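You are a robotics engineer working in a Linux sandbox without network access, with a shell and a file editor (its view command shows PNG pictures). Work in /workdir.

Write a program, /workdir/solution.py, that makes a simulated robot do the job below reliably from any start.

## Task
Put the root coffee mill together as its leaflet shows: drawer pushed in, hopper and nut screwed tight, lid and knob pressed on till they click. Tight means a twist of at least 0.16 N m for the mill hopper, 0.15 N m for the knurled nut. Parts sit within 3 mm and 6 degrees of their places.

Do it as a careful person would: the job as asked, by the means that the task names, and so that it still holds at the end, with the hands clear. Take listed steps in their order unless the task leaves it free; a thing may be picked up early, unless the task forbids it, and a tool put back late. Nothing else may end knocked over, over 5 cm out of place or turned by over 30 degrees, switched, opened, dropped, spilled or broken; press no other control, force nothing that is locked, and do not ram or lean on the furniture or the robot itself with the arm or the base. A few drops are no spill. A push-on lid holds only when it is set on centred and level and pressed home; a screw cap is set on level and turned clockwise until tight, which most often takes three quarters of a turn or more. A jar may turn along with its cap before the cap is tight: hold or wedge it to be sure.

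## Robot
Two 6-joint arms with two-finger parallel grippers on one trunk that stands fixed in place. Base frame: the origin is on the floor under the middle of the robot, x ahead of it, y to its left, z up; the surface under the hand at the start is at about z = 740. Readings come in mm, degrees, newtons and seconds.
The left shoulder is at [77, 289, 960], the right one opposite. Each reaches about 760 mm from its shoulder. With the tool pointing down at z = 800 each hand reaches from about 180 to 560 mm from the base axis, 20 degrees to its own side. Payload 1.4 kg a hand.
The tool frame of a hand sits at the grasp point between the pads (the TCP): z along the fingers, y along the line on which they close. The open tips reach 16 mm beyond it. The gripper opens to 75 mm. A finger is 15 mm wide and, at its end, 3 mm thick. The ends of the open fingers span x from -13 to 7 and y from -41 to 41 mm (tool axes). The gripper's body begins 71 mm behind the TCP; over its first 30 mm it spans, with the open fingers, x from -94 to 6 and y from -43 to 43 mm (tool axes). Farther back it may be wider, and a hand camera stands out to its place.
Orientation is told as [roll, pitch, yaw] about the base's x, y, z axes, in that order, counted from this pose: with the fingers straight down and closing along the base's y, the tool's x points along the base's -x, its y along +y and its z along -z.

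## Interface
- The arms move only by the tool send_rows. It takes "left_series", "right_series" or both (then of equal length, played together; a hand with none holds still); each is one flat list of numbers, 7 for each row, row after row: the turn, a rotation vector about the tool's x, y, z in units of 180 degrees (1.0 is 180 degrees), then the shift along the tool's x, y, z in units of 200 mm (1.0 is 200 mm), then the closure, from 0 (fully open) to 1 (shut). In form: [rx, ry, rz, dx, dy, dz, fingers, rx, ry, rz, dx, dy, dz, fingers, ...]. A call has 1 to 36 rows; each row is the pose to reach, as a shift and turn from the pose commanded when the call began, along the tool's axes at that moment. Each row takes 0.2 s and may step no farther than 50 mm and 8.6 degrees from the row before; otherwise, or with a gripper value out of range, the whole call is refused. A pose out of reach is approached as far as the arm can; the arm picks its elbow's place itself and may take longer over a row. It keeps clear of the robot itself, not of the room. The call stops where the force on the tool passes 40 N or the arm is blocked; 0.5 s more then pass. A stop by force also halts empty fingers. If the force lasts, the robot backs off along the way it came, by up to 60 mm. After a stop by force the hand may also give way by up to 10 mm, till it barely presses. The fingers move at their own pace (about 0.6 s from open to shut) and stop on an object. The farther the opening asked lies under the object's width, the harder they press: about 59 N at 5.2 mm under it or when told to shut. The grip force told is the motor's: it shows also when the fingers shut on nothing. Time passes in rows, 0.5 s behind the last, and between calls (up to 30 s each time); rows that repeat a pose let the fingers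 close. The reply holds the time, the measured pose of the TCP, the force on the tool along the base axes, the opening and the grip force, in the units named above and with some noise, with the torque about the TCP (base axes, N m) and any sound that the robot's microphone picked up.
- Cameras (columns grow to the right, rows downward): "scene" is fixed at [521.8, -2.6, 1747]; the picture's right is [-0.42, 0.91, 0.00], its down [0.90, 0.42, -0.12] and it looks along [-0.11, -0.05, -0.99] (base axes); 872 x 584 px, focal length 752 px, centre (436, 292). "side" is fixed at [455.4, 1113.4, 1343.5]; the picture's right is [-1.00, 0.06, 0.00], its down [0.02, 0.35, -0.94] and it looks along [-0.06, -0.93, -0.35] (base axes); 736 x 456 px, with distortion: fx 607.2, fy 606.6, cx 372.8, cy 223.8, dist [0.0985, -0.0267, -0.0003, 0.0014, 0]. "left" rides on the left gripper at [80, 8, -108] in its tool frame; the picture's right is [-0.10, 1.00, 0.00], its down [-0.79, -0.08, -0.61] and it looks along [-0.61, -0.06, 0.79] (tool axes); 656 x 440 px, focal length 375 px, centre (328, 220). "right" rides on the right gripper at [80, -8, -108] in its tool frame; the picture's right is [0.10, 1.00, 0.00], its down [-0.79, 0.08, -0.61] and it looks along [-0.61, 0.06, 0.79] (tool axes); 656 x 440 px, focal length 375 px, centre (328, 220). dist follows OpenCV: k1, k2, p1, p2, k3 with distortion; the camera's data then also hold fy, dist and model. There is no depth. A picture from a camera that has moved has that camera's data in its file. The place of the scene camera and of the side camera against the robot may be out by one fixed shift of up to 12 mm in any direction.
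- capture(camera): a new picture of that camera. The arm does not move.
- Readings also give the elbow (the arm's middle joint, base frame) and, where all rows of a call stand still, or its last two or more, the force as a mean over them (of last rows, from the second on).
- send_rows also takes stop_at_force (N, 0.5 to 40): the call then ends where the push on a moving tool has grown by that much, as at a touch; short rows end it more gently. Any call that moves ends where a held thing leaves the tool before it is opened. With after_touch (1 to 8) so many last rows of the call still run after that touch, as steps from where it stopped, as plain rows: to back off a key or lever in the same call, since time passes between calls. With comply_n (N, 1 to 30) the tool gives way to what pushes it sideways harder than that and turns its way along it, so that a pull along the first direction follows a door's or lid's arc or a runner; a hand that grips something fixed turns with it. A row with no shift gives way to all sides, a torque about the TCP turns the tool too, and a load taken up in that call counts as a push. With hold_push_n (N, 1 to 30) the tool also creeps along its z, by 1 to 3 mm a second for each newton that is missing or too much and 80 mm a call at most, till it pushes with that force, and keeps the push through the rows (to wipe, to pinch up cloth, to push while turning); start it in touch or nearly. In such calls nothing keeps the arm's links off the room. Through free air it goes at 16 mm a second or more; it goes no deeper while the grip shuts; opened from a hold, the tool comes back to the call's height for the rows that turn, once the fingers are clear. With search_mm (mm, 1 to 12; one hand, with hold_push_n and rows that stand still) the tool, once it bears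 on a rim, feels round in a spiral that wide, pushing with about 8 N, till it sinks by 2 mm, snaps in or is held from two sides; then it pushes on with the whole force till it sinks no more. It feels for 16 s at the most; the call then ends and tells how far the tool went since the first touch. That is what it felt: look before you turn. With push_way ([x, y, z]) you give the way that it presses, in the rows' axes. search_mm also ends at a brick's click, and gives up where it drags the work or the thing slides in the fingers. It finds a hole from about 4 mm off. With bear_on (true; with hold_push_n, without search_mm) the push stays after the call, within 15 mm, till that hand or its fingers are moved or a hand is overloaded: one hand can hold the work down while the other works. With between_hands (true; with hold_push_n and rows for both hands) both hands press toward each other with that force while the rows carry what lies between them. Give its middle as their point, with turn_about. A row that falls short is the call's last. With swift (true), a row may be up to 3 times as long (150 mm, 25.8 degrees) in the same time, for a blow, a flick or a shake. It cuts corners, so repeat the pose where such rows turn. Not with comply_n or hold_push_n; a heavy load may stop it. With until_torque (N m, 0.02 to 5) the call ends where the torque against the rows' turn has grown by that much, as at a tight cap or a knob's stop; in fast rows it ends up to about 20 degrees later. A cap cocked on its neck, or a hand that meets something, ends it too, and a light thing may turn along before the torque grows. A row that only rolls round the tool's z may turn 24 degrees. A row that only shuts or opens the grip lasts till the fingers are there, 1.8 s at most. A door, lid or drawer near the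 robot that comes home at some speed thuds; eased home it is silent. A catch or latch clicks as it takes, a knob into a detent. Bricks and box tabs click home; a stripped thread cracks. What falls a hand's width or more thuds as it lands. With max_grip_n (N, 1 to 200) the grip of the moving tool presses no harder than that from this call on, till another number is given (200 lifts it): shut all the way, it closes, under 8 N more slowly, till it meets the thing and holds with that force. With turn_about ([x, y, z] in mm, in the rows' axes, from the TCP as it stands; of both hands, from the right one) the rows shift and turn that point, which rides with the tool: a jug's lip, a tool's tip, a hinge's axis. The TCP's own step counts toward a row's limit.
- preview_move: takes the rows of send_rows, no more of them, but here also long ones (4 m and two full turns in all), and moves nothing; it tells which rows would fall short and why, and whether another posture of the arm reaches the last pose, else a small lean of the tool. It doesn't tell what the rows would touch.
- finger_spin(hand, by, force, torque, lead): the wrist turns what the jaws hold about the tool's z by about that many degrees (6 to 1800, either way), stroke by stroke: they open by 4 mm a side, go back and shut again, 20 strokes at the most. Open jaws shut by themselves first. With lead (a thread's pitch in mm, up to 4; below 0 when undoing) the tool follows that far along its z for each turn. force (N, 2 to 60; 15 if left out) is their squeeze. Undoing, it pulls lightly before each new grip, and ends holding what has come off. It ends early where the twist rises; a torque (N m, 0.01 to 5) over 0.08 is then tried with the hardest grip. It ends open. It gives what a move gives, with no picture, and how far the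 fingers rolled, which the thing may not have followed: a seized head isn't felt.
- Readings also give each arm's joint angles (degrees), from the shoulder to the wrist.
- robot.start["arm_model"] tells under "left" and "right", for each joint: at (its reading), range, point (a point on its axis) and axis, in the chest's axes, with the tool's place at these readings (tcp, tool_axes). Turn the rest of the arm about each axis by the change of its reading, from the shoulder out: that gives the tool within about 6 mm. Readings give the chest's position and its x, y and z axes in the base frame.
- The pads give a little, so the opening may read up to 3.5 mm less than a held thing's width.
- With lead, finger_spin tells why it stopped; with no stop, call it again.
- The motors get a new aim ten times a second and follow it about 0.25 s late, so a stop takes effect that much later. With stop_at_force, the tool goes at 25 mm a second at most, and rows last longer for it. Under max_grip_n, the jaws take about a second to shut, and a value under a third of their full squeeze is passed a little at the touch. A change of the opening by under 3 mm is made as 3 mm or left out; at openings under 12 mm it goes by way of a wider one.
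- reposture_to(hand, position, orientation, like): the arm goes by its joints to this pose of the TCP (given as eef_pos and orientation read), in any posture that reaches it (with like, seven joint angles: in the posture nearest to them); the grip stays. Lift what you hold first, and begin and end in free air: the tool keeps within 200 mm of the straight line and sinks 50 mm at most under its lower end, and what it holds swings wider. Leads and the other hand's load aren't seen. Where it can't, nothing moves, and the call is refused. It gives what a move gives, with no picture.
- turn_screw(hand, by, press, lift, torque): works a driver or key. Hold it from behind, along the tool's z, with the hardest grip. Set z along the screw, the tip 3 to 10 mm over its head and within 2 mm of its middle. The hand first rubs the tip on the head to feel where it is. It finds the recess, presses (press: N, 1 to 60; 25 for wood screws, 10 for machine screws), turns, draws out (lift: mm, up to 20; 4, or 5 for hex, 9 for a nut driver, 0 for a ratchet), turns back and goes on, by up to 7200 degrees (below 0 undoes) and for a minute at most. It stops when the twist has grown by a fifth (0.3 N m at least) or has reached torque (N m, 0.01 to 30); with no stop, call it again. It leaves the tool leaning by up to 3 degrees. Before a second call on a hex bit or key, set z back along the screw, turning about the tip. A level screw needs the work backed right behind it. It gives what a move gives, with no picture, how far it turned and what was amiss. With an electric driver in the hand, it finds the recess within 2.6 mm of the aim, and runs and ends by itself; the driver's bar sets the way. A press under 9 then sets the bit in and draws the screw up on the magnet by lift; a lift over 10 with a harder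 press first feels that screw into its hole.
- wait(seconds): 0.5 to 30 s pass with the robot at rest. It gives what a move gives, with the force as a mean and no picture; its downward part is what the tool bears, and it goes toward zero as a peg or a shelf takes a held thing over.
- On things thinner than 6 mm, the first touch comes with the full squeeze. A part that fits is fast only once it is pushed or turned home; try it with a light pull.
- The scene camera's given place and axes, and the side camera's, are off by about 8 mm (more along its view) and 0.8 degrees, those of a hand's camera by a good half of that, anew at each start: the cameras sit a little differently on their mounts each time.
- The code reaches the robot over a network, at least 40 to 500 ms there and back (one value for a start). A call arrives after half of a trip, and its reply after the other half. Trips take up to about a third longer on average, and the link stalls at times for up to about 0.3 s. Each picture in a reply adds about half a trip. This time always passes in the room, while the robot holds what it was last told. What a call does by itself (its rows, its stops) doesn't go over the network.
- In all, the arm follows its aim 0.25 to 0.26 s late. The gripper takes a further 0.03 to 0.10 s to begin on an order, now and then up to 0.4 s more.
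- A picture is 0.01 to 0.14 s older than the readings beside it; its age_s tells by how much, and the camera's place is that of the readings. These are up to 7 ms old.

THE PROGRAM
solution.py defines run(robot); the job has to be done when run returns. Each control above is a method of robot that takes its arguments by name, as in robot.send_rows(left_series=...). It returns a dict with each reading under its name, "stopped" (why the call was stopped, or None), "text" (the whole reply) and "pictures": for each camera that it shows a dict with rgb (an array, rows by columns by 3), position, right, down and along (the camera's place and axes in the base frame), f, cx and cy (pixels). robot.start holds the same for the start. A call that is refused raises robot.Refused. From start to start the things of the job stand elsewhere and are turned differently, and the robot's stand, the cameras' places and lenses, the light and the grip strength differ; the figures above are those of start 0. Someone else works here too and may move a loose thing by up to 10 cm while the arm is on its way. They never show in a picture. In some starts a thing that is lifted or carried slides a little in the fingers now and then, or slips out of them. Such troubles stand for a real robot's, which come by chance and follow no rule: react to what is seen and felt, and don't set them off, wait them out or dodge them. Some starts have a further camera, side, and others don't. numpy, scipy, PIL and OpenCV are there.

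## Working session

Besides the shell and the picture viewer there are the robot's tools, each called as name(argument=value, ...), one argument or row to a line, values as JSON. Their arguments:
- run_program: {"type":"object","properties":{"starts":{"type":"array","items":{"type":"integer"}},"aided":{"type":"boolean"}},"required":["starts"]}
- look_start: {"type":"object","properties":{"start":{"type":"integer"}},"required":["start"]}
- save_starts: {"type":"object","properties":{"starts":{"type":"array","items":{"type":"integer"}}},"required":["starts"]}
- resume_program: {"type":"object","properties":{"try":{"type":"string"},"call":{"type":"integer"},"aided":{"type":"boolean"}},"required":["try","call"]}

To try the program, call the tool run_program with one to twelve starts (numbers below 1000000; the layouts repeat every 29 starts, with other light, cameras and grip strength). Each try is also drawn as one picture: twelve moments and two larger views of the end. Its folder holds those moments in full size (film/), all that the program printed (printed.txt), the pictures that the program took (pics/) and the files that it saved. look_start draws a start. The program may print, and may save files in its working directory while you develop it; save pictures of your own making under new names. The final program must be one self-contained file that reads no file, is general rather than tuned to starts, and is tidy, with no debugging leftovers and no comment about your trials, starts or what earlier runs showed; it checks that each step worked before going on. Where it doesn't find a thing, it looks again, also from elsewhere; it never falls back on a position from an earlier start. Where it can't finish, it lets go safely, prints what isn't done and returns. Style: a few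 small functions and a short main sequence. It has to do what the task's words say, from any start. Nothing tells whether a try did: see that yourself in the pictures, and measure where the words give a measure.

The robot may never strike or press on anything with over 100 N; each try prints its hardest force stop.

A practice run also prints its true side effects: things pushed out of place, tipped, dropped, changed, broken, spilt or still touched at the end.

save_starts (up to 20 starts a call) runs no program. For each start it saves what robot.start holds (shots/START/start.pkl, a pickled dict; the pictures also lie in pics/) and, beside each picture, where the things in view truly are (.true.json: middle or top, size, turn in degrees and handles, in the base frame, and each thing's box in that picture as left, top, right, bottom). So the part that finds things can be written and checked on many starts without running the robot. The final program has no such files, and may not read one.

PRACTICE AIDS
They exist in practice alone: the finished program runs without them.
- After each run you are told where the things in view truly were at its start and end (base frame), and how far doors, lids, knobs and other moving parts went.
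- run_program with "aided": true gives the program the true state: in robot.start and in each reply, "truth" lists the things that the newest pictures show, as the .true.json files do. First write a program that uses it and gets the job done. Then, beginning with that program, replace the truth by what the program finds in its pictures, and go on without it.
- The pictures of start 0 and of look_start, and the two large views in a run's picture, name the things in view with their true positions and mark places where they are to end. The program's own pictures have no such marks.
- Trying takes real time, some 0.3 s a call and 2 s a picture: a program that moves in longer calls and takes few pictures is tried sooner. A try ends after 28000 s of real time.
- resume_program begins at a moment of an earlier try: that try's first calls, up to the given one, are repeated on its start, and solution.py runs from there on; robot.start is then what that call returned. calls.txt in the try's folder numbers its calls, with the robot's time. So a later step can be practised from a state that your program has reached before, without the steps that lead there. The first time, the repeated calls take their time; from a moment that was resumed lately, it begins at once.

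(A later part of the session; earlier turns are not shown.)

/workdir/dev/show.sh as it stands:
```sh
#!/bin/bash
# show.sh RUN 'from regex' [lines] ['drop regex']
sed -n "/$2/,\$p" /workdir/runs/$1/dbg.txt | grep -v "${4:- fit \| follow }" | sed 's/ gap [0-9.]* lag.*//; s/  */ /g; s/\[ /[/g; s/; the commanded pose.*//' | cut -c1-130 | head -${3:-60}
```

```bash
cd /workdir; tail -1 runs/034_start2/dbg.txt; grep "STEP\|TROUBLE" runs/034_start2/dbg.txt | head -14; dev/show.sh 034_start2 'STEP set_on spacer' 175 ' fit \| follow \|PULL\|TWIST False\|SEEN nut'
```

```text
[1056] t=3462 END cpu 344 wall 3501
[17] t=66 STEP slide_in drawer
[116] t=388 STEP set_on spindle
[151] t=524 STEP set_on burr
[184] t=623 STEP screw_hopper hopper
[343] t=1031 STEP press_on lid
[387] t=1171 STEP set_on spacer
[418] t=1267 STEP set_crank crank
[466] t=1428 STEP screw_nut nut
[763] t=2351 STEP press_knob knob
[834] TROUBLE the knob is not home
[874] TROUBLE the knob was not found
[904] TROUBLE the knob was not found
[934] TROUBLE the knob was not found
[964] TROUBLE the knob was not found
[387] t=1171 STEP set_on spacer
[387] CARRY spacer right pitch 38 38 cost 2.5 tip 2 SEAT
[392] t=1193 take
[404] t=1232 lower spacer
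[405] AT [0.1 -0.7 178.2] [-0.3 0.6] yaw -164.9
[406] AT [0. -0.8 178.3] [-0.2 0.6] yaw -164.8
[408] AT [1.2 0.2 160.3] [-0.1 -0. ] yaw -165.2
[410] AT [0.9 -0.2 157. ] [0. -0.3] yaw -165.1
[412] AT [1. 0.5 147.8] [-0.1 -0. ] yaw -165.2
[414] AT [-1. -0.6 142.9] [-0.1 -0.1] yaw -165.1
[414] t=1258 leave spacer
[417] t=1267 check spacer
[418] SEEN spacer [-0.1 -0. 143.2] [-0.2 0.1] yaw -165.1
[418] t=1267 STEP set_crank crank
[427] SQUARE 15.113793795759449
[427] CARRY crank right pitch 38 38 cost 3.0 tip 1 SEAT
[432] t=1332 take
[443] t=1369 lower crank
[444] AT [3.1 0.5 173.3] [0.3 0.9] yaw 14.6
[445] AT [3.2 0.5 173.4] [0.3 0.9] yaw 14.6
[447] AT [1.4 1.4 170. ] [0.1 -0.5] yaw 14.9
[449] AT [-1.5 -0.1 178.7] [-0. -0.5] yaw 14.8
[451] (wide) 0.49 0.53 [-1.4 -0.6 0.2 0.8 -1.9 -0.1]
[451] AT [-0.7 0.9 172.1] [0.2 -0.9] yaw 15.1
[453] AT [-0.7 0.2 177.8] [-0.2 2. ] yaw 15.0
[455] AT [2.8 -0.2 171.7] [0.1 -0.6] yaw 15.5
[458] AT [0.5 0.6 157.7] [0.1 -0.6] yaw 15.5
[460] AT [0.6 0.9 153.7] [0.7 -0.3] yaw 14.8
[462] AT [-2.1 -1.3 152.6] [-0.1 -1.4] yaw 15.4
[462] t=1418 leave crank
[465] t=1428 check crank
[466] SEEN crank [0.1 -0. 153.4] [0.1 8.2] yaw 15.7
[466] t=1428 STEP screw_nut nut
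[466] CARRY nut left pitch 38 38 cost 2.7 tip 4 SEAT
[471] t=1452 take
[480] t=1479 lower nut
[481] AT [3.6 -1.6 182.4] [1.1 0. ] yaw 179.7
[482] AT [3.6 -1.5 182.5] [1.2 -0.1] yaw 179.7
[484] AT [1. 1.1 179.2] [0.2 0.3] yaw 179.7
[485] AT [1. 1.1 179.2] [0.2 0.2] yaw 179.7
[487] AT [2. 0.7 170.2] [0.2 0.4] yaw 179.9
[489] AT [0.7 0.7 171.7] [0. 0.3] yaw 180.0
[491] AT [0.2 0.4 173.3] [0.1 -0.1] yaw 180.0
[493] AT [0.8 -0.6 167. ] [-0.1 -0.7] yaw -180.0
[494] t=1514 leave nut
[499] SEEN crank [0.2 -0.2 154. ] [-0.2 9.2] yaw -12.9
[504] t=1549 tighten right 45 75 10.7
[504] t=1549 reach nut
[699] EVENT {'stopped': 'stopped in row 15 (right hand): the held thing left the tool
[699] TWIST True T [-10. 6. -3.] F [0.9, 0.2, 0.2] lag [0. 0. 0. 0. 0. 0.] gap 0.0 guard [-0.4 0.3 -0.1 1.3 -0.4 -0.7]
[737] EVENT {'stopped': 'stopped in row 17 (right hand): the torque grew by the amount asked
[737] TWIST True T [-4. 12. -8.] F [4.0, 2.7, 1.0] lag [0. 0. 0. 0. 0. 0.] gap 23.3 guard [-0.6 0.3 0.1 2.1 -3.6 -1.2]
[756] t=2322 leave nut
[757] t=2326 check nut
[763] t=2351 STEP press_knob knob
[763] turn_crank -30
[766] SEEN crank [0.3 -0.2 153.3] [-0.2 0.9] yaw -75.0
[766] t=2364 reach nut
[774] t=2393 leave nut
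[777] SEEN crank [0.3 -0.1 152.4] [-0.6 0. ] yaw 43.9
[777] t=2403 reach nut
[785] t=2426 leave nut
[788] SEEN crank [0.3 -0.1 152.3] [-0.1 0.1] yaw 59.3
[788] CARRY knob right pitch 23 23 cost 1.3 tip 11 SEAT
[793] t=2460 take
[804] t=2494 lower knob
[805] AT [35.1 53.6 194.8] [-0.2 -0.1] yaw 165.2
[806] AT [35.2 53.6 194.8] [-0.2 -0.1] yaw 165.2
[808] (wide) 0.58 0.63 [-0.9 -1.5 1.5 -0.4 0.4 -0. ]
[808] AT [32.9 56.1 191.7] [0.3 -0.4] yaw 164.8
[809] SLID 0.61 0.68 [-0.9 -1.5 1.4 -0.4 0.5 -0. ]
[809] AT [33.9 57. 192.8] [-0. -0.] yaw 164.8
[811] AT [35.1 57.5 182.4] [-0.4 0.3] yaw 164.8
[813] AT [35.9 57.6 180.8] [-0.5 0.6] yaw 164.9
[815] (wide) 0.70 0.74 [-0.5 -0.2 0.6 0.7 -0.3 -0. ]
[815] AT [34.4 56.9 183.6] [-0.1 0.2] yaw 165.1
[817] AT [34.6 57.9 173.4] [-0.4 -0. ] yaw 164.9
[819] AT [33. 57.7 163.6] [-0.4 -0.2] yaw 165.0
[821] PRESS [35.5 58.9 162. ] [-0.8 0.3] yaw 165.2 F [-0.7, -0.7, 2.1]
[822] PRESS [35.9 59.1 160.6] [-0.9 0.5] yaw 165.2 F [2.3, 0.5, 5.7]
[823] EVENT {'heard': 'snap'}
[823] PRESS [36.1 58.9 159.4] [-0.9 0.6] yaw 165.1 F [1.6, 0.0, 6.7]
[824] PRESS [34.9 59. 161.6] [-0.8 0.2] yaw 165.1 F [0.2, -0.1, -0.1]
[824] t=2555 leave knob
[829] SEEN crank [0.3 -0.1 152.4] [1.5 -7.7] yaw 25.0
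[829] t=2567 check knob
[830] SEEN knob None
[832] SEEN knob None
[834] SEEN knob None
[834] TROUBLE the knob is not home
[834] t=2585 recover
[836] t=2592 survey
[839] DOUBTFUL {'knob'}
[843] EXAM knob False [549.3 -78.9 754.8] -> [549.3 -78.9 754.8] tilt 60
[848] EXAM knob False [480.6 0.5 754.6] -> [480.6 0.5 754.6] tilt 0
[853] EXAM knob False [548.8 -78.5 754.8] -> [548.8 -78.5 754.8] tilt 60
[874] TROUBLE the knob was not found
[874] t=2744 recover
[876] t=2752 survey
[879] DOUBTFUL {'knob'}
[883] EXAM knob False [547. -76.6 754.8] -> [547. -76.6 754.8] tilt 60
[904] TROUBLE the knob was not found
[904] t=2863 recover
[906] t=2871 survey
[909] DOUBTFUL {'knob'}
[913] EXAM knob False [539. -71. 752.5] -> [539. -71. 752.5] tilt 90
[934] TROUBLE the knob was not found
[934] t=2981 recover
[936] t=2988 survey
[939] DOUBTFUL {'knob'}
[943] EXAM knob False [539. -71. 752.5] -> [539. -71. 752.5] tilt 90
[964] TROUBLE the knob was not found
[964] t=3099 recover
[966] t=3106 survey
[969] DOUBTFUL {'knob'}
[973] EXAM knob False [539. -71. 752.5] -> [539. -71. 752.5] tilt 90
[994] TROUBLE the knob was not found
[994] t=3216 recover
[996] t=3224 survey
[999] DOUBTFUL {'knob'}
[1003] EXAM knob False [538. -71.4 754.8] -> [538. -71.4 754.8] tilt 60
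[1024] TROUBLE the knob was not found
[1024] t=3334 recover
[1026] t=3341 survey
[1029] DOUBTFUL {'knob'}
[1033] EXAM knob False [539. -71. 752.5] -> [539. -71. 752.5] tilt 90
[1054] TROUBLE the knob was not found
[1054] t=3451 STEP let_go hands
[1056] t=3462 END cpu 344 wall 3501
```

```bash
cd /workdir; sed -n '/\[824\] t=2555/,/\[834\] TROUBLE/p' runs/034_start2/dbg.txt | cut -c1-120; OMP_NUM_THREADS=1 python3 dev/ov.py 034_start2 829 832 766 788 -k2
```

```text
[824] t=2555 leave knob
[827]   follow r 10 miss [-0.5 -0.6 -0.4] 
[828]   follow r 72 miss [1.3 0.6 0.6] 
[829]   fit mill s=0.57 n=893 d=[-0.6  0.3  3.4  0.2  0.1 -0.1]
[829]   fit crank s=0.51 n=261 d=[ 0.4 -0.8  0.  -2.2 -0.3 -7.7]
[829]    SEEN crank [  0.3  -0.1 152.4] [ 1.5 -7.7] yaw 25.0
[829] t=2567 check knob
[830]   fit mill s=0.60 n=767 d=[-0.4  0.1  0.  -0.   0.1  0.1]
[830]   fit knob s=0.27 n=63 d=[-1.1  1.5  1.7 -0.1 -0.1  0. ]
[830]    SEEN knob None
[831]   follow r 73 miss [-0.1 -0.7 -1.2] 
[832]   fit mill s=0.45 n=1322 d=[ 3.1 -1.2 -4.7 -0.2  0.  -0.1]
[832]   fit knob s=0.17 n=55 d=[-1.4 -3.9 -6.7  0.2  0.2 -0. ]
[832]    SEEN knob None
[833]   follow r 32 miss [-1.5 -1.   2. ] 
[834]   fit mill s=0.50 n=1027 d=[-1.8  1.8 -0.8 -0.1  0.1  0.2]
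[834]   fit knob s=0.18 n=43 d=[ 2.3  1.8  5.3 -0.1 -0.  -0. ]
[834]    SEEN knob None
[834] TROUBLE the knob is not home
```

View /tmp/a.png

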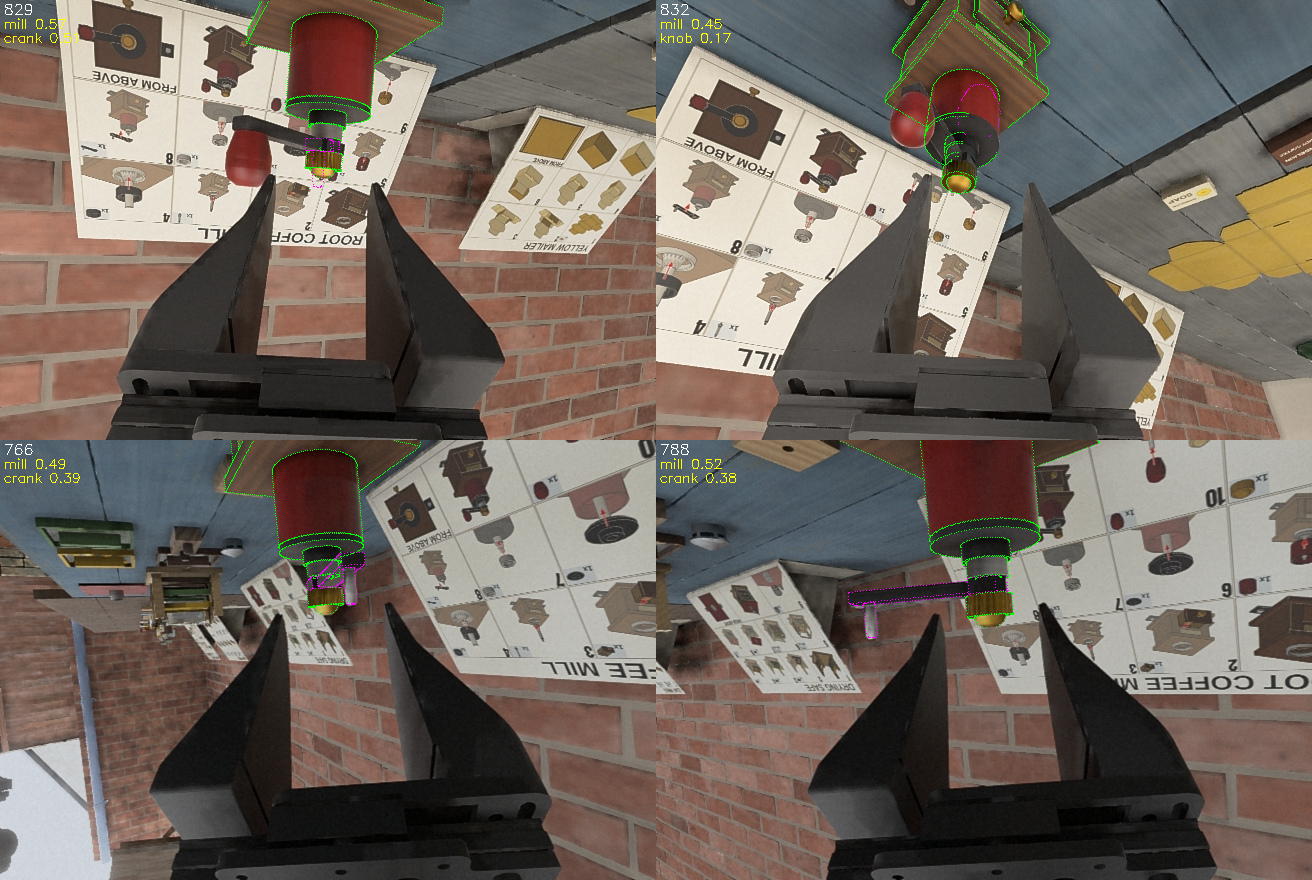

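```bash
cd /workdir; sed -n '/\[504\] t=1549 tighten/,/\[763\]/p' runs/034_start2/dbg.txt | grep -v " fit \| follow " | sed 's/  */ /g; s/\[ /[/g' | awk '/SEEN/{printf "%s %s | ", $1, $6; next} /TWIST/{printf "TW %s\n", $3 " " $7 " g" $(NF-5) $(NF-4) $(NF-3) $(NF-2) $(NF-1) $NF; next} /PULL/{printf "P%s ", $3; next} {print substr($0,1,60)}' | head -70; sed -n 1,236p src/3_vision.py
```

```text
[504] t=1549 tighten right 45 75 10.7
[504] t=1549 reach nut
[508] 167.1] | [510] 167. | TW False 7.] g0.2-0.10.10.2-0.]
[518] 166.9] | TW False 12.] g[-0.10.2-0.10.10.2-0.1]
[524] 166.8] | TW False 9.] g0.2-0.10.20.2-0.]
[530] 166.5] | TW False 6.] g[-0.10.2-0.20.20.2-0.1]
[535] 166.2] | TW False 10.] g[-0.20.2-0.10.20.1-0.1]
[540] 166.1] | TW False 9.] g[-0.20.2-0.20.30.1-0.1]
[545] 165.9] | TW False 10.] g[-0.20.2-0.20.30.2-0.1]
[552] 165.7] | TW False 14.] g[-0.20.3-0.20.30.2-0.1]
[557] 165.5] | TW False 12.] g[-0.10.3-0.10.30.2-0.2]
[565] 165.2] | TW False 12.] g[-0.10.3-0.20.40.2-0.1]
[571] 165.1] | TW False 11.] g[-0.20.3-0.20.40.2-0.1]
[578] 164.9] | TW False 8.] g[-0.20.3-0.10.40.2-0.1]
[584] 164.7] | TW False 10.] g[-0.20.3-0.10.40.2-0.2]
[589] 164.5] | TW False 9.] g[-0.20.3-0.10.40.2-0.1]
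[594] 164.3] | TW False 16.] g[-0.20.3-0.10.40.2-0.1]
[599] 164.1] | TW False 12.] g[-0.20.3-0.10.50.2-0.2]
[604] 163.9] | TW False 5.] g[-0.20.3-0.10.50.2-0.2]
[609] 163.7] | TW False 18.] g[-0.10.3-0.20.50.1-0.2]
[618] 163.5] | TW False 9.] g[-0.20.3-0.10.50.1-0.2]
[626] 163.1] | TW False 14.] g[-0.10.3-0.20.50.1-0.2]
[635] 163.2] | TW False 15.] g[-0.10.3-0.10.50.1-0.2]
[640] 162.9] | TW False 7.] g[-0.10.3-0.10.50.1-0.2]
[648] 162.7] | TW False 14.] g[-0.10.3-0.10.50.1-0.2]
[653] 162.5] | TW False 11.] g[-0.20.3-0.10.50.2-0.2]
[662] 162.5] | TW False 13.] g[-0.20.3-0.10.60.2-0.2]
[667] 162.2] | TW False 6.] g[-0.20.3-0.10.60.2-0.2]
[672] 161.9] | TW False 10.] g[-0.20.3-0.10.60.2-0.2]
[679] 161.7] | TW False 12.] g[-0.10.3-0.20.60.1-0.2]
[685] 161.6] | TW False 9.] g[-0.20.3-0.10.60.1-0.2]
[690] 161.4] | TW False 16.] g[-0.20.3-0.10.70.1-0.2]
[697] 161.2] | [699] EVENT {'stopped': 'stopped in row 15 (right hand): the
TW True -3.] g[-0.40.3-0.11.3-0.4-0.7]
[703] 161.1] | P0.06 P0.09 P0.1 P0.13 P0.11 P0.16 P0.19 P0.17 P0.16 P0.19 P0.21 P0.22 P0.23 P0.17 P0.22 P0.26 P0.25 P0.24 P0.27 P0.23 P0.25 [729] 161.1] | TW False 38.] g[-0.50.30.1.8-3.2-1.1]
[734] 161.1] | [737] EVENT {'stopped': 'stopped in row 17 (right hand): the
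TW True -8.] g[-0.60.30.12.1-3.6-1.2]
[741] 161.2] | P0.12 P0.17 P0.23 P0.25 P0.35 P0.31 P0.36 P0.4 P0.42 P0.45 [756] t=2322 leave nut
[757] t=2326 check nut
[758] 161.3] | [763] t=2351 STEP press_knob knob

# ---------------------------------------------------------------- pictures

# log red/blue, log green/blue and log brightness against the table's paint, and their spread
COLOURS = {'table': ((0, 0, -0.1), (0.07, 0.05, 0.4)), 'dark': ((0.1, 0.03, -1.2), (0.25, 0.15, 0.4)),
           'iron': ((0.24, 0.08, -0.4), (0.08, 0.05, 0.35)), 'steel': ((0.26, 0.1, 0.5), (0.13, 0.07, 0.35)),
           'wood': ((0.64, 0.29, -0.2), (0.16, 0.09, 0.5)), 'red': ((0.95, 0.1, -0.5), (0.3, 0.09, 0.6)),
           'gold': ((1.15, 0.76, -0.1), (0.35, 0.22, 0.6))}


class View:
    """A picture with its camera's pose; blind marks the pixels that the hand itself covers."""

    def __init__(self, picture, pose=None):
        self.rgb = np.asarray(picture['rgb'], np.float32)
        self.focal, self.centre = picture['f'], np.array([picture['cx'], picture['cy']]) - 0.5
        self.pose = pose
        if pose is None:
            self.pose = shift(*picture['position'])
            self.pose[:3, :3] = np.array([picture['right'], picture['down'], picture['along']]).T
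        self.blind = np.zeros(self.rgb.shape[:2], np.uint8)
        self._slopes, self._colours = {}, None

    def pixels(self, points):
        local = apply(inv(self.pose), points)
        return local[..., :2] / np.maximum(local[..., 2:], 10) * self.focal + self.centre

    def on_level(self, pixels, z):
        rays = np.c_[(pixels - self.centre) / self.focal, np.ones(len(pixels))] @ self.pose[:3, :3].T
        return self.pose[:3, 3] + rays * (z - self.pose[2, 3]) / rays[:, 2:]

    def sample(self, image, pixels, outside=0):
        maps = pixels.astype(np.float32).reshape(len(pixels), -1, 2)
        return cv2.remap(image, maps, None, cv2.INTER_LINEAR, borderValue=outside)

    def sees(self, points):
        return self.sample(self.blind, self.pixels(points), outside=1)[:, 0] == 0

    def contrast(self, pixels, normals, blur=0.7):
        """Slope of the colours across an edge: all of it, and its excess over the slope along the edge."""
        if blur not in self._slopes:
            smooth = cv2.GaussianBlur(np.sqrt(self.rgb + 8), (0, 0), blur)
            self._slopes[blur] = [cv2.Scharr(smooth, -1, i, 1 - i) * blur / 22 for i in (1, 0)]
        gx, gy = (self.sample(slope, pixels) for slope in self._slopes[blur])
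        nx, ny = normals.T.astype(np.float32)[:, :, None, None]
        across, along = norm(gx * nx + gy * ny, axis=2), norm(gx * ny - gy * nx, axis=2)
        return across, np.maximum(across - along, 0)

    def colours(self):
        """For each colour, how likely each pixel shows it."""
        if self._colours is None:
            log = np.log(cv2.GaussianBlur(self.rgb, (0, 0), 0.8) + 6)
            tone = np.dstack([log[..., 0] - log[..., 2], log[..., 1] - log[..., 2], log.mean(2)])
            lit = tone[tone[..., 2] > np.percentile(tone[..., 2], 20)][::7]
            paint = np.percentile(lit, 6, axis=0)
            for _ in range(4):
                paint = np.median(lit[abs(lit[:, 0] - paint[0]) < 0.07], axis=0)
            odds = {name: np.exp(-0.5 * (((tone - paint - mean) / spread) ** 2).sum(2)).astype(np.float32)
                    for name, (mean, spread) in COLOURS.items()}
            total = sum(odds.values()) + 0.005
            self._colours = {name: odd / total for name, odd in odds.items()}
        return self._colours


class HandView(View):
    """A picture of a hand camera. What lies between the pads is hidden only by the fronts of the fingers."""

    def __init__(self, picture, mount, gap):
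        super().__init__(picture, mount)
        self.mount, self.gap, self.fronts = mount, gap, self.blind.copy()
        for points in [*fingers(gap), RAIL]:
            fill(self.blind, self.pixels(points), 1)
            fill(self.fronts, self.pixels(points[points[:, 0] > 0]), 1)
        self.blind, self.fronts = (cv2.dilate(mask, np.ones((size, size), np.uint8))
                                   for mask, size in ((self.blind, 7), (self.fronts, 5)))

    def sees(self, points):
        between = abs(apply(self.mount @ inv(self.pose), points)[:, 1]) < self.gap / 2
        return super().sees(points) | between & (self.sample(self.fronts, self.pixels(points), outside=1)[:, 0] == 0)


def fill(image, pixels, value):
    hull = cv2.convexHull(np.round(np.clip(pixels, -2000, 3000) * 16).astype(np.int32))
    cv2.fillConvexPoly(image, hull, value, shift=4)


def paint(view, shape, pose, image, corner=(0, 0)):
    """Draws a shape into an image as numbers of colours, counted from 1."""
    names = list(COLOURS)
    for solid in shape:
        fill(image, view.pixels(apply(pose, solid.corners())) - corner, 1 + names.index(solid.colour))
        if 'h' in getattr(solid, 'rims', '') and solid.colour != 'red' and stands(pose):
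            hole = circle(solid.hole * 0.85, solid.z[1])[:, :3]
            fill(image, view.pixels(apply(pose, hole)) - corner, 1 + names.index('dark'))


def likeness(view, shape, pose, slack):
    """How well the colours of a shape on the table match near this pose: (score, better pose)."""
    scale = view.focal / norm(pose[:3, 3] - view.pose[:3, 3])
    pixels = view.pixels(apply(pose, corners_of(shape)))
    rim, slack = int(7 * scale) + 1, int(slack * scale) + 1
    low, high = np.floor(pixels.min(0)).astype(int) - rim, np.ceil(pixels.max(0)).astype(int) + rim
    if (high - low).max() > 700:
        return 0.0, pose
    drawn = np.zeros((high - low)[::-1], np.uint8)
    paint(view, shape, pose, drawn, low)
    around = cv2.distanceTransform((drawn == 0).astype(np.uint8), cv2.DIST_L2, 3)
    window = np.dstack(np.meshgrid(*(np.arange(a - slack, b + slack) for a, b in zip(low, high))))
    known = 1 - view.sample(view.blind, window, outside=1).astype(np.float32)
    colours = view.colours()

    def share(image, region):
        image = known * view.sample(image, window) + 0.4 * (1 - known)
        return cv2.matchTemplate(image, region.astype(np.float32), cv2.TM_CCORR) / region.sum()

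    regions = {name: drawn == 1 + i for i, name in enumerate(COLOURS) if (drawn == 1 + i).any()}
    weights = {name: np.sqrt(region.sum()) for name, region in regions.items()}
    images = {**colours, 'dark': colours['dark'] + 0.6 * (colours['table'] + colours['iron']),
              'iron': colours['iron'] + 0.5 * colours['dark']}
    inside = sum(weights[name] * share(images[name], region) for name, region in regions.items())
    main = max(weights, key=weights.get)
    outside = share(colours['table'] + 0.5 * (1 - colours['table'] - colours[main]), (around > 1) & (around < rim))
    _, score, _, best = cv2.minMaxLoc(inside / sum(weights.values()) * outside)
    middle = apply(pose, [middle_of(shape)])
    moved = view.on_level(view.pixels(middle) + best - slack, middle[0, 2]) - middle
    return score, shift(*moved[0]) @ pose


def search(view, shape, near, radius, turns, claimed=0):
    """Scores and poses of a shape on the table by its colours, best first; turns are the ways in which it may lie."""
    narrow, wide, height = np.ptp(apply(turns[0], corners_of(shape)), axis=0)
    narrow, wide = sorted((narrow, wide))
    steps = np.arange(-radius, radius + 1, 2.0)
    grid = np.dstack([*np.meshgrid(near[0] + steps, near[1] + steps), np.full((len(steps),) * 2, TABLE + height / 2)])
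    colours, pixels = view.colours(), view.pixels(grid)
    wanted = view.sample(colours[shape[0].colour] * ((view.blind | claimed) == 0), pixels)
    table = view.sample(colours['table'], pixels)
    response = cv2.GaussianBlur(wanted, (0, 0), narrow / 7) * cv2.GaussianBlur(table, (0, 0), wide / 3)
    peaks = (response == cv2.dilate(response, np.ones((11, 11)))) & (response > 0.02)

    def likeliest(place, options, slack):
        return max((likeness(view, shape, pose, slack) for pose in resting(shape, place, options)), key=first)

    found = [likeliest(place, turns, wide / 3 + 4) for place in grid[peaks][np.argsort(-response[peaks])[:14]]]
    found = sorted(found, key=first, reverse=True)[:4]
    for yaws in [(-7, 0, 7), (-3, 0, 3)] if len(turns) > 1 else [(0,)] * 2:
        found = [likeliest(apply(pose, [middle_of(shape)])[0], spin('z', yaws) @ pose, 6) for _, pose in found]
    return sorted(found, key=first, reverse=True)


@dataclass
class Fit:
    pose: np.ndarray
    certainty: np.ndarray    # information matrix of a small move in the thing's own axes
    support: float           # share of its visible edge points that the picture confirms
    count: int               # number of visible edge points


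def edges_in_view(view, shape, pose, others):
    eye = view.pose[:3, 3]
    edges = shape if isinstance(shape, np.ndarray) else outline(shape, apply(inv(pose), [eye])[0])
    points = apply(pose, edges[:, :3])
    solids = [] if isinstance(shape, np.ndarray) else [(shape, pose)]
    return edges[view.sees(points) & ~hidden(points, eye, solids + list(others))]


def project_edges(view, edges, pose):
    """Pixels and normals of edge points, and how the pixels follow a small move of the thing."""
    pixels = view.pixels(apply(pose, edges[:, :3]))
    along = view.pixels(apply(pose, edges[:, :3] + 0.1 * edges[:, 3:])) - pixels
    normals = along[:, ::-1] * (1, -1) / (norm(along, axis=1, keepdims=True) + 1e-9)
    moved = [view.pixels(apply(pose @ from_vector(0.01 * step), edges[:, :3])) for step in np.eye(6)]
    return pixels, normals, np.stack([(m - pixels) / 0.01 for m in moved], -1)


def nearest_edges(view, pixels, normals, width):
    """Distance to the likeliest edge along each normal, and its weight."""
    offsets = np.arange(-width - 1, width + 1.1, 0.5)
    slope, strength = view.contrast(pixels[:, None] + normals[:, None] * offsets[:, None], normals)
    peak = (slope[:, 1:-1] >= slope[:, :-2]) & (slope[:, 1:-1] > slope[:, 2:])
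    strength = strength[:, 1:-1] * peak
    best = (strength / (strength + 0.25) * np.exp(-0.5 * (offsets[1:-1] / (0.6 * width)) ** 2)).argmax(1)
    rows = np.arange(len(best))
    left, top, right = (slope[rows, best + i] for i in range(3))
    distance = offsets[best + 1] + 0.25 * np.clip((right - left) / np.maximum(2 * top - left - right, 1e-6), -1, 1)
    strength = strength[rows, best] ** 2
    return distance, strength / (strength + 0.015) / (1 + (distance / max(0.6, width / 4)) ** 2) ** 1.5


def confirmed(view, shape, pose, others):
    """How much more of a shape's outline lies on edges of the picture than by chance."""
    edges = edges_in_view(view, shape, pose, others)
    if len(edges) < 12:
        return 0.0
    pixels, normals, _ = project_edges(view, edges, pose)
    return (nearest_edges(view, pixels, normals, 4)[1] - 0.15).sum()


def rough_fit(view, edges, pose, doubt):
    """Random search within the doubt for the move that lays most edge points on edges."""
    random = np.random.default_rng(0)
    pixels, normals, follow = project_edges(view, edges[::len(edges) // 160 + 1], pose)
    mean, cover = np.zeros(6), doubt
    for blur in (3, 3, 1.5, 1.5, 1.5, 0.7):
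        moves = np.vstack([mean, random.multivariate_normal(mean, cover, 1200)])
        strength = view.contrast(pixels[:, None] + np.einsum('nik,mk->nmi', follow, moves), normals, blur)[1]
        score = (strength / (strength + 0.2)).mean(0) - 0.003 * (moves @ inv(doubt) * moves).sum(1)
        best = moves[np.argsort(-score)[:30]]
        mean, cover = best[:5].mean(0), np.cov(best.T) + 0.1 * cover
    return pose @ from_vector(best[0])


def spread(*sigmas):
    return np.diag(np.square(sigmas, dtype=float))


def fit(view, shape, guess, doubt, others=()):
    """Lays a shape's edges on the picture; doubt is the covariance of the guess in its own axes."""
    best = Fit(guess, np.zeros((6, 6)), 0.0, 0)
    prior = inv(doubt)
    edges = edges_in_view(view, shape, guess, others)
    for pose in (guess, rough_fit(view, edges, guess, doubt)) if len(edges) > 12 else ():
        for step, width in enumerate((5, 4, 4, 3, 3, 2, 2, 2, 2)):
            if step % 3 == 0:
                edges = edges_in_view(view, shape, pose, others)
            if len(edges) <= 12:
                break
            pixels, normals, follow = project_edges(view, edges, pose)
            distance, weight = nearest_edges(view, pixels, normals, width)
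            rows = np.einsum('ni,nik->nk', normals, follow)
            certainty = rows.T @ (rows * weight[:, None])
            pull = rows.T @ (weight * distance) + prior @ to_vector(inv(pose) @ guess)
            pose = pose @ from_vector(np.linalg.solve(certainty + prior, pull))
        else:
            best = max(best, Fit(pose, certainty, weight.mean(), len(edges)), key=lambda f: f.support)
    return best
```

```bash
cd /workdir; sed -n '/STEP set_on spacer/,/STEP set_crank/p' runs/034_start7/dbg.txt | grep -v " fit " | sed 's/ gap [0-9.]* lag.*//; s/  */ /g; s/\[ /[/g; s/; the commanded pose.*//' | cut -c1-170 | awk 'NR<42 || /CARRY|TROUBLE|EVENT/' ; dev/show.sh 034_start7 'STEP press_knob' 40 ' fit '; grep "STEP" runs/034_start7/dbg.txt
```

```text
[426] t=996 STEP set_on spacer
[426] CARRY spacer right pitch 53 53 cost 30.9 tip 2 ('aside', array([459.7, 1.3]), 0)
[427] follow r 23 miss [-2.2 -0.8 -1.7] 
[428] t=1004 take
[430] follow r 29 miss [6.9 -3.3 17.3] 
[432] follow r 4 miss [6.8 -7.2 8.5] 
[434] follow r 1 miss [6.9 -7. 8.1] 
[435] follow r 1 miss [6.9 -6.9 8.2] 
[435] TROUBLE the right hand is held up
[435] t=1025 recover
[437] follow r 3 miss [-3.3 -4. -28.5] 
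[437] t=1031 survey
[438] EVENT {'reach': "rm can: row 8 (row 8: the arm can't take that pose from this posture; short by 11.0 mm and 0.0 degrees)\nright joints allow a turn "}
[438] TROUBLE the right arm did not arrive: out of reach
[438] t=1034 recover
[441] follow r 12 miss [4.3 0. 20.8] 
[441] t=1042 survey
[443] follow r 83 miss [-0.4 -0.4 7.4] 
[444] DOUBTFUL set()
[444] CARRY spacer right pitch 53 53 cost 30.9 tip 2 ('aside', array([459.7, -142.7]), 0)
[446] follow r 79 miss [-0.2 0.4 5.6] 
[447] t=1064 take
[449] follow r 34 miss [6.7 -3.5 7.3] 
[451] follow r 2 miss [7.1 -6.2 7.4] 
[453] follow r 1 miss [7. -6.7 7.9] 
[454] follow r 1 miss [5.9 -6.3 8.1] 
[454] TROUBLE the right hand is held up
[454] t=1085 recover
[456] follow r 3 miss [-4.8 -4.9 -27.6] 
[456] t=1091 survey
[457] EVENT {'reach': "rm can: row 11 (row 11: the arm can't take that pose from this posture; short by 11.0 mm and 0.0 degrees)\nright joints allow a tur"}
[457] TROUBLE the right arm did not arrive: out of reach
[457] t=1094 recover
[460] follow r 12 miss [1.7 1.1 1.4] 
[460] t=1102 survey
[462] follow r 82 miss [-1.6 -1.5 3.2] 
[463] DOUBTFUL set()
[463] CARRY spacer right pitch 53 53 cost 30.9 tip 2 ('aside', array([459.7, -142.7]), 0)
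[465] follow r 80 miss [-0.1 0.8 6.5] 
[466] t=1124 take
[468] follow r 33 miss [6.4 -4. 5.8] 
[473] TROUBLE the right hand is held up
[476] EVENT {'reach': "rm can: row 9 (row 9: the arm can't take that pose from this posture; short by 11.0 mm and 0.0 degrees)\nright joints allow a turn "}
[476] TROUBLE the right arm did not arrive: out of reach
[482] CARRY spacer right pitch 53 53 cost 26.8 tip 2 ('aside', array([459.7, -142.7]), 0)
[501] CARRY spacer right pitch 30 30 cost 2.3 tip 2 SEAT
[863] t=2265 STEP press_knob knob
[863] turn_crank 0
[865] follow r 92 miss [-0.9 -1.9 -2.5] 
[866] SEEN crank [0.2 0. 152.9] [0.3 0.6] yaw -59.9
[866] t=2276 reach nut
[868] follow r 77 miss [1.2 2.3 4.7] 
[869] SEEN nut [0.1 -0.2 160.8] [-0. -0.1] yaw 165.9
[870] follow r 5 miss [0.1 -0.5 0.4] 
[871] SEEN nut [0.3 -0.2 161. ] [0.3 -0.2] yaw 165.9
[873] TWIST False T [6. -4. -4.] F [-11.4, -0.4, -3.9] lag [-0.2 0.7 -0.6 0.8 0.9 -0.3] gap 23.8
[874] t=2304 leave nut
[875] follow r 11 miss [-0.1 0. 0.6] 
[876] follow r 75 miss [1.1 -0.9 1.4] 
[877] SEEN crank [0.2 -0. 153.1] [0.6 0. ] yaw 44.6
[877] t=2314 reach nut
[879] follow r 38 miss [-0. 1. -0.5] 
[880] SEEN nut [0.2 -0. 160.7] [0.7 -0.2] yaw 165.9
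[881] follow r 5 miss [-0.1 -0.1 -0.6] 
[882] SEEN nut [0.2 0. 160.9] [0.7 -0.2] yaw 165.9
[884] TWIST False T [4. -8. -5.] F [-9.0, -0.8, -2.2] lag [-0.3 0.3 -0.7 0.9 1.1 -0.8] gap 23.6
[885] t=2336 leave nut
[886] follow r 7 miss [-0.2 -0. -1.7] 
[887] follow r 54 miss [0.3 0.1 2.3] 
[888] SEEN crank [0.2 0. 153.2] [0.1 0.7] yaw 89.2
[888] CARRY knob right pitch 30 30 cost 1.6 tip 11 SEAT
[889] follow r 78 miss [-1. 0.5 -1.6] 
[890] INSPECT knob False
[890] CARRY knob right pitch 23 23 cost 1.5 tip 11 SEAT
[891] follow r 5 miss [0.3 0.3 1.1] 
[892] t=2359 take
[894] follow r 26 miss [-1.2 0.3 -1.4] 
[896] follow r 3 miss [-0.5 0.2 -0.5] 
[899] follow r 3 miss [0.9 -0.5 2.3] 
[900] SLID 0.32 0.40 [-0.8 -0.9 0.3 -6.4 6.4 0. ]
[901] follow r 24 miss [0. -0.1 -0.3] 
[901] t=2383 lower knob
[902] (wide) 0.37 0.41 [-0.6 0. -0. -0.2 2. 0. ]
[902] AT [5.4 64.6 195.1] [0. 0.6] yaw -164.7
[903] (wide) 0.35 0.41 [-0.1 0.2 -0.3 -0.2 1.7 0. ]
[903] AT [5.4 64.6 195.2] [0. 0.6] yaw -164.7
[17] t=60 STEP slide_in drawer
[56] t=173 STEP set_on spindle
[86] t=274 STEP set_on burr
[115] t=345 STEP screw_hopper hopper
[379] t=860 STEP press_on lid
[426] t=996 STEP set_on spacer
[546] t=1344 STEP set_crank crank
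[606] t=1527 STEP screw_nut nut
[863] t=2265 STEP press_knob knob
[939] t=2503 STEP let_go hands
```

View /workdir/runs/034_start7/film.png

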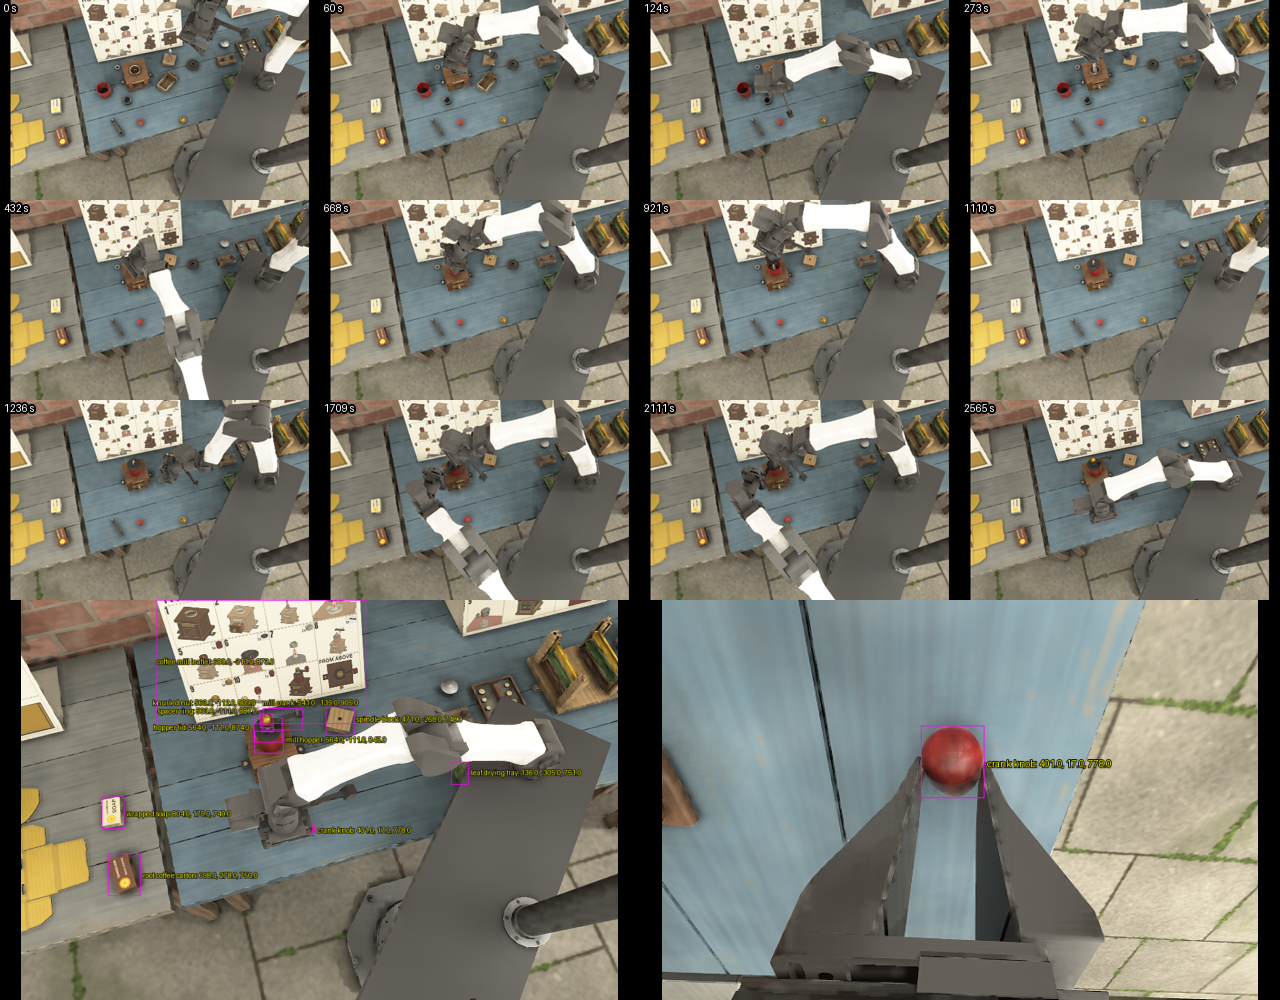

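```bash
cd /workdir; dev/show.sh 034_start7 '\[903\]    AT' 34 ' fit mill' ; OMP_NUM_THREADS=1 python3 dev/ov.py 034_start7 431 433 897 900 902 905 -k3 -s0.66
```

```text
[903] AT [5.4 64.6 195.2] [0. 0.6] yaw -164.7
[904] follow r 1 miss [-1.7 -0.6 -1.9] 
[905] fit knob s=0.39 n=54 d=[-3.4 -1. 2.3 -0.4 1.1 -0. ]
[905] SLID 0.32 0.39 [-3.4 -1. 2.3 -0.4 1.1 -0. ]
[905] AT [3.2 70.6 190.8] [-1. 0.9] yaw -165.1
[906] follow r 1 miss [-0.2 0. 0.2] 
[907] fit knob s=0.36 n=54 d=[0.1 0. -0.1 0. -0.1 0. ]
[907] (wide) 0.36 0.39 [2.3 0.6 -1.4 0.5 -1.2 0. ]
[907] AT [0.9 65.9 190.6] [-0.1 -0. ] yaw -165.1
[908] fit knob s=0.35 n=54 d=[0.1 0. -0.1 0. -0.1 0. ]
[908] (wide) 0.35 0.38 [2.2 0.6 -1.4 0.4 -1.1 0. ]
[908] AT [0.8 65.9 190.6] [-0.1 0. ] yaw -165.1
[909] follow r 1 miss [-0.1 -0.3 -0.7] 
[910] fit knob s=0.41 n=51 d=[-5.2 -1.7 3.4 -0.6 0.6 0. ]
[910] SLID 0.35 0.41 [-5.2 -1.7 3.4 -0.6 0.6 0. ]
[910] AT [3.7 70.9 188.3] [-0.9 0.4] yaw -164.9
[911] follow r 1 miss [0.9 -0.5 -0.7] 
[912] fit knob s=0.42 n=51 d=[-0.1 -0. 0. -0. -0.2 0. ]
[912] AT [-0.5 65.7 185. ] [-0. -0.2] yaw -164.9
[913] follow r 0 miss [-0.3 -0.4 0.1] 
[914] fit knob s=0.37 n=51 d=[-0.2 -0.1 0.2 -0. -0.1 0. ]
[914] (wide) 0.37 0.42 [-0.4 -0.3 0.5 0.2 -1.7 0. ]
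[914] AT [0.7 66.6 185.9] [-0.1 -0. ] yaw -164.9
[915] follow r 0 miss [-0.2 -0.4 0.3] 
[916] fit knob s=0.42 n=51 d=[-0.3 0. 0. -0. 0.1 -0. ]
[916] (wide) 0.42 0.46 [2.4 1.2 -2.6 -1. 5.7 0.1]
[916] AT [1.4 65.8 185.5] [-0.1 0.1] yaw -164.9
[917] follow r 2 miss [1.4 -1.4 10.5] contact
[918] fit knob s=0.37 n=51 d=[0.3 0.1 -0.2 0. -0.2 0. ]
[918] (wide) 0.37 0.42 [1. 0.3 -0.6 -0.1 -0.5 -0. ]
[918] AT [-2. 64.5 183.8] [0.7 -1.4] yaw -165.2
[918] LEAN
[920] fit knob s=0.34 n=51 d=[-0.2 -0. 0.2 0. -0.1 0. ]
[920] AT [-2. 64.6 183.9] [0.5 -1.4] yaw -165.3
```

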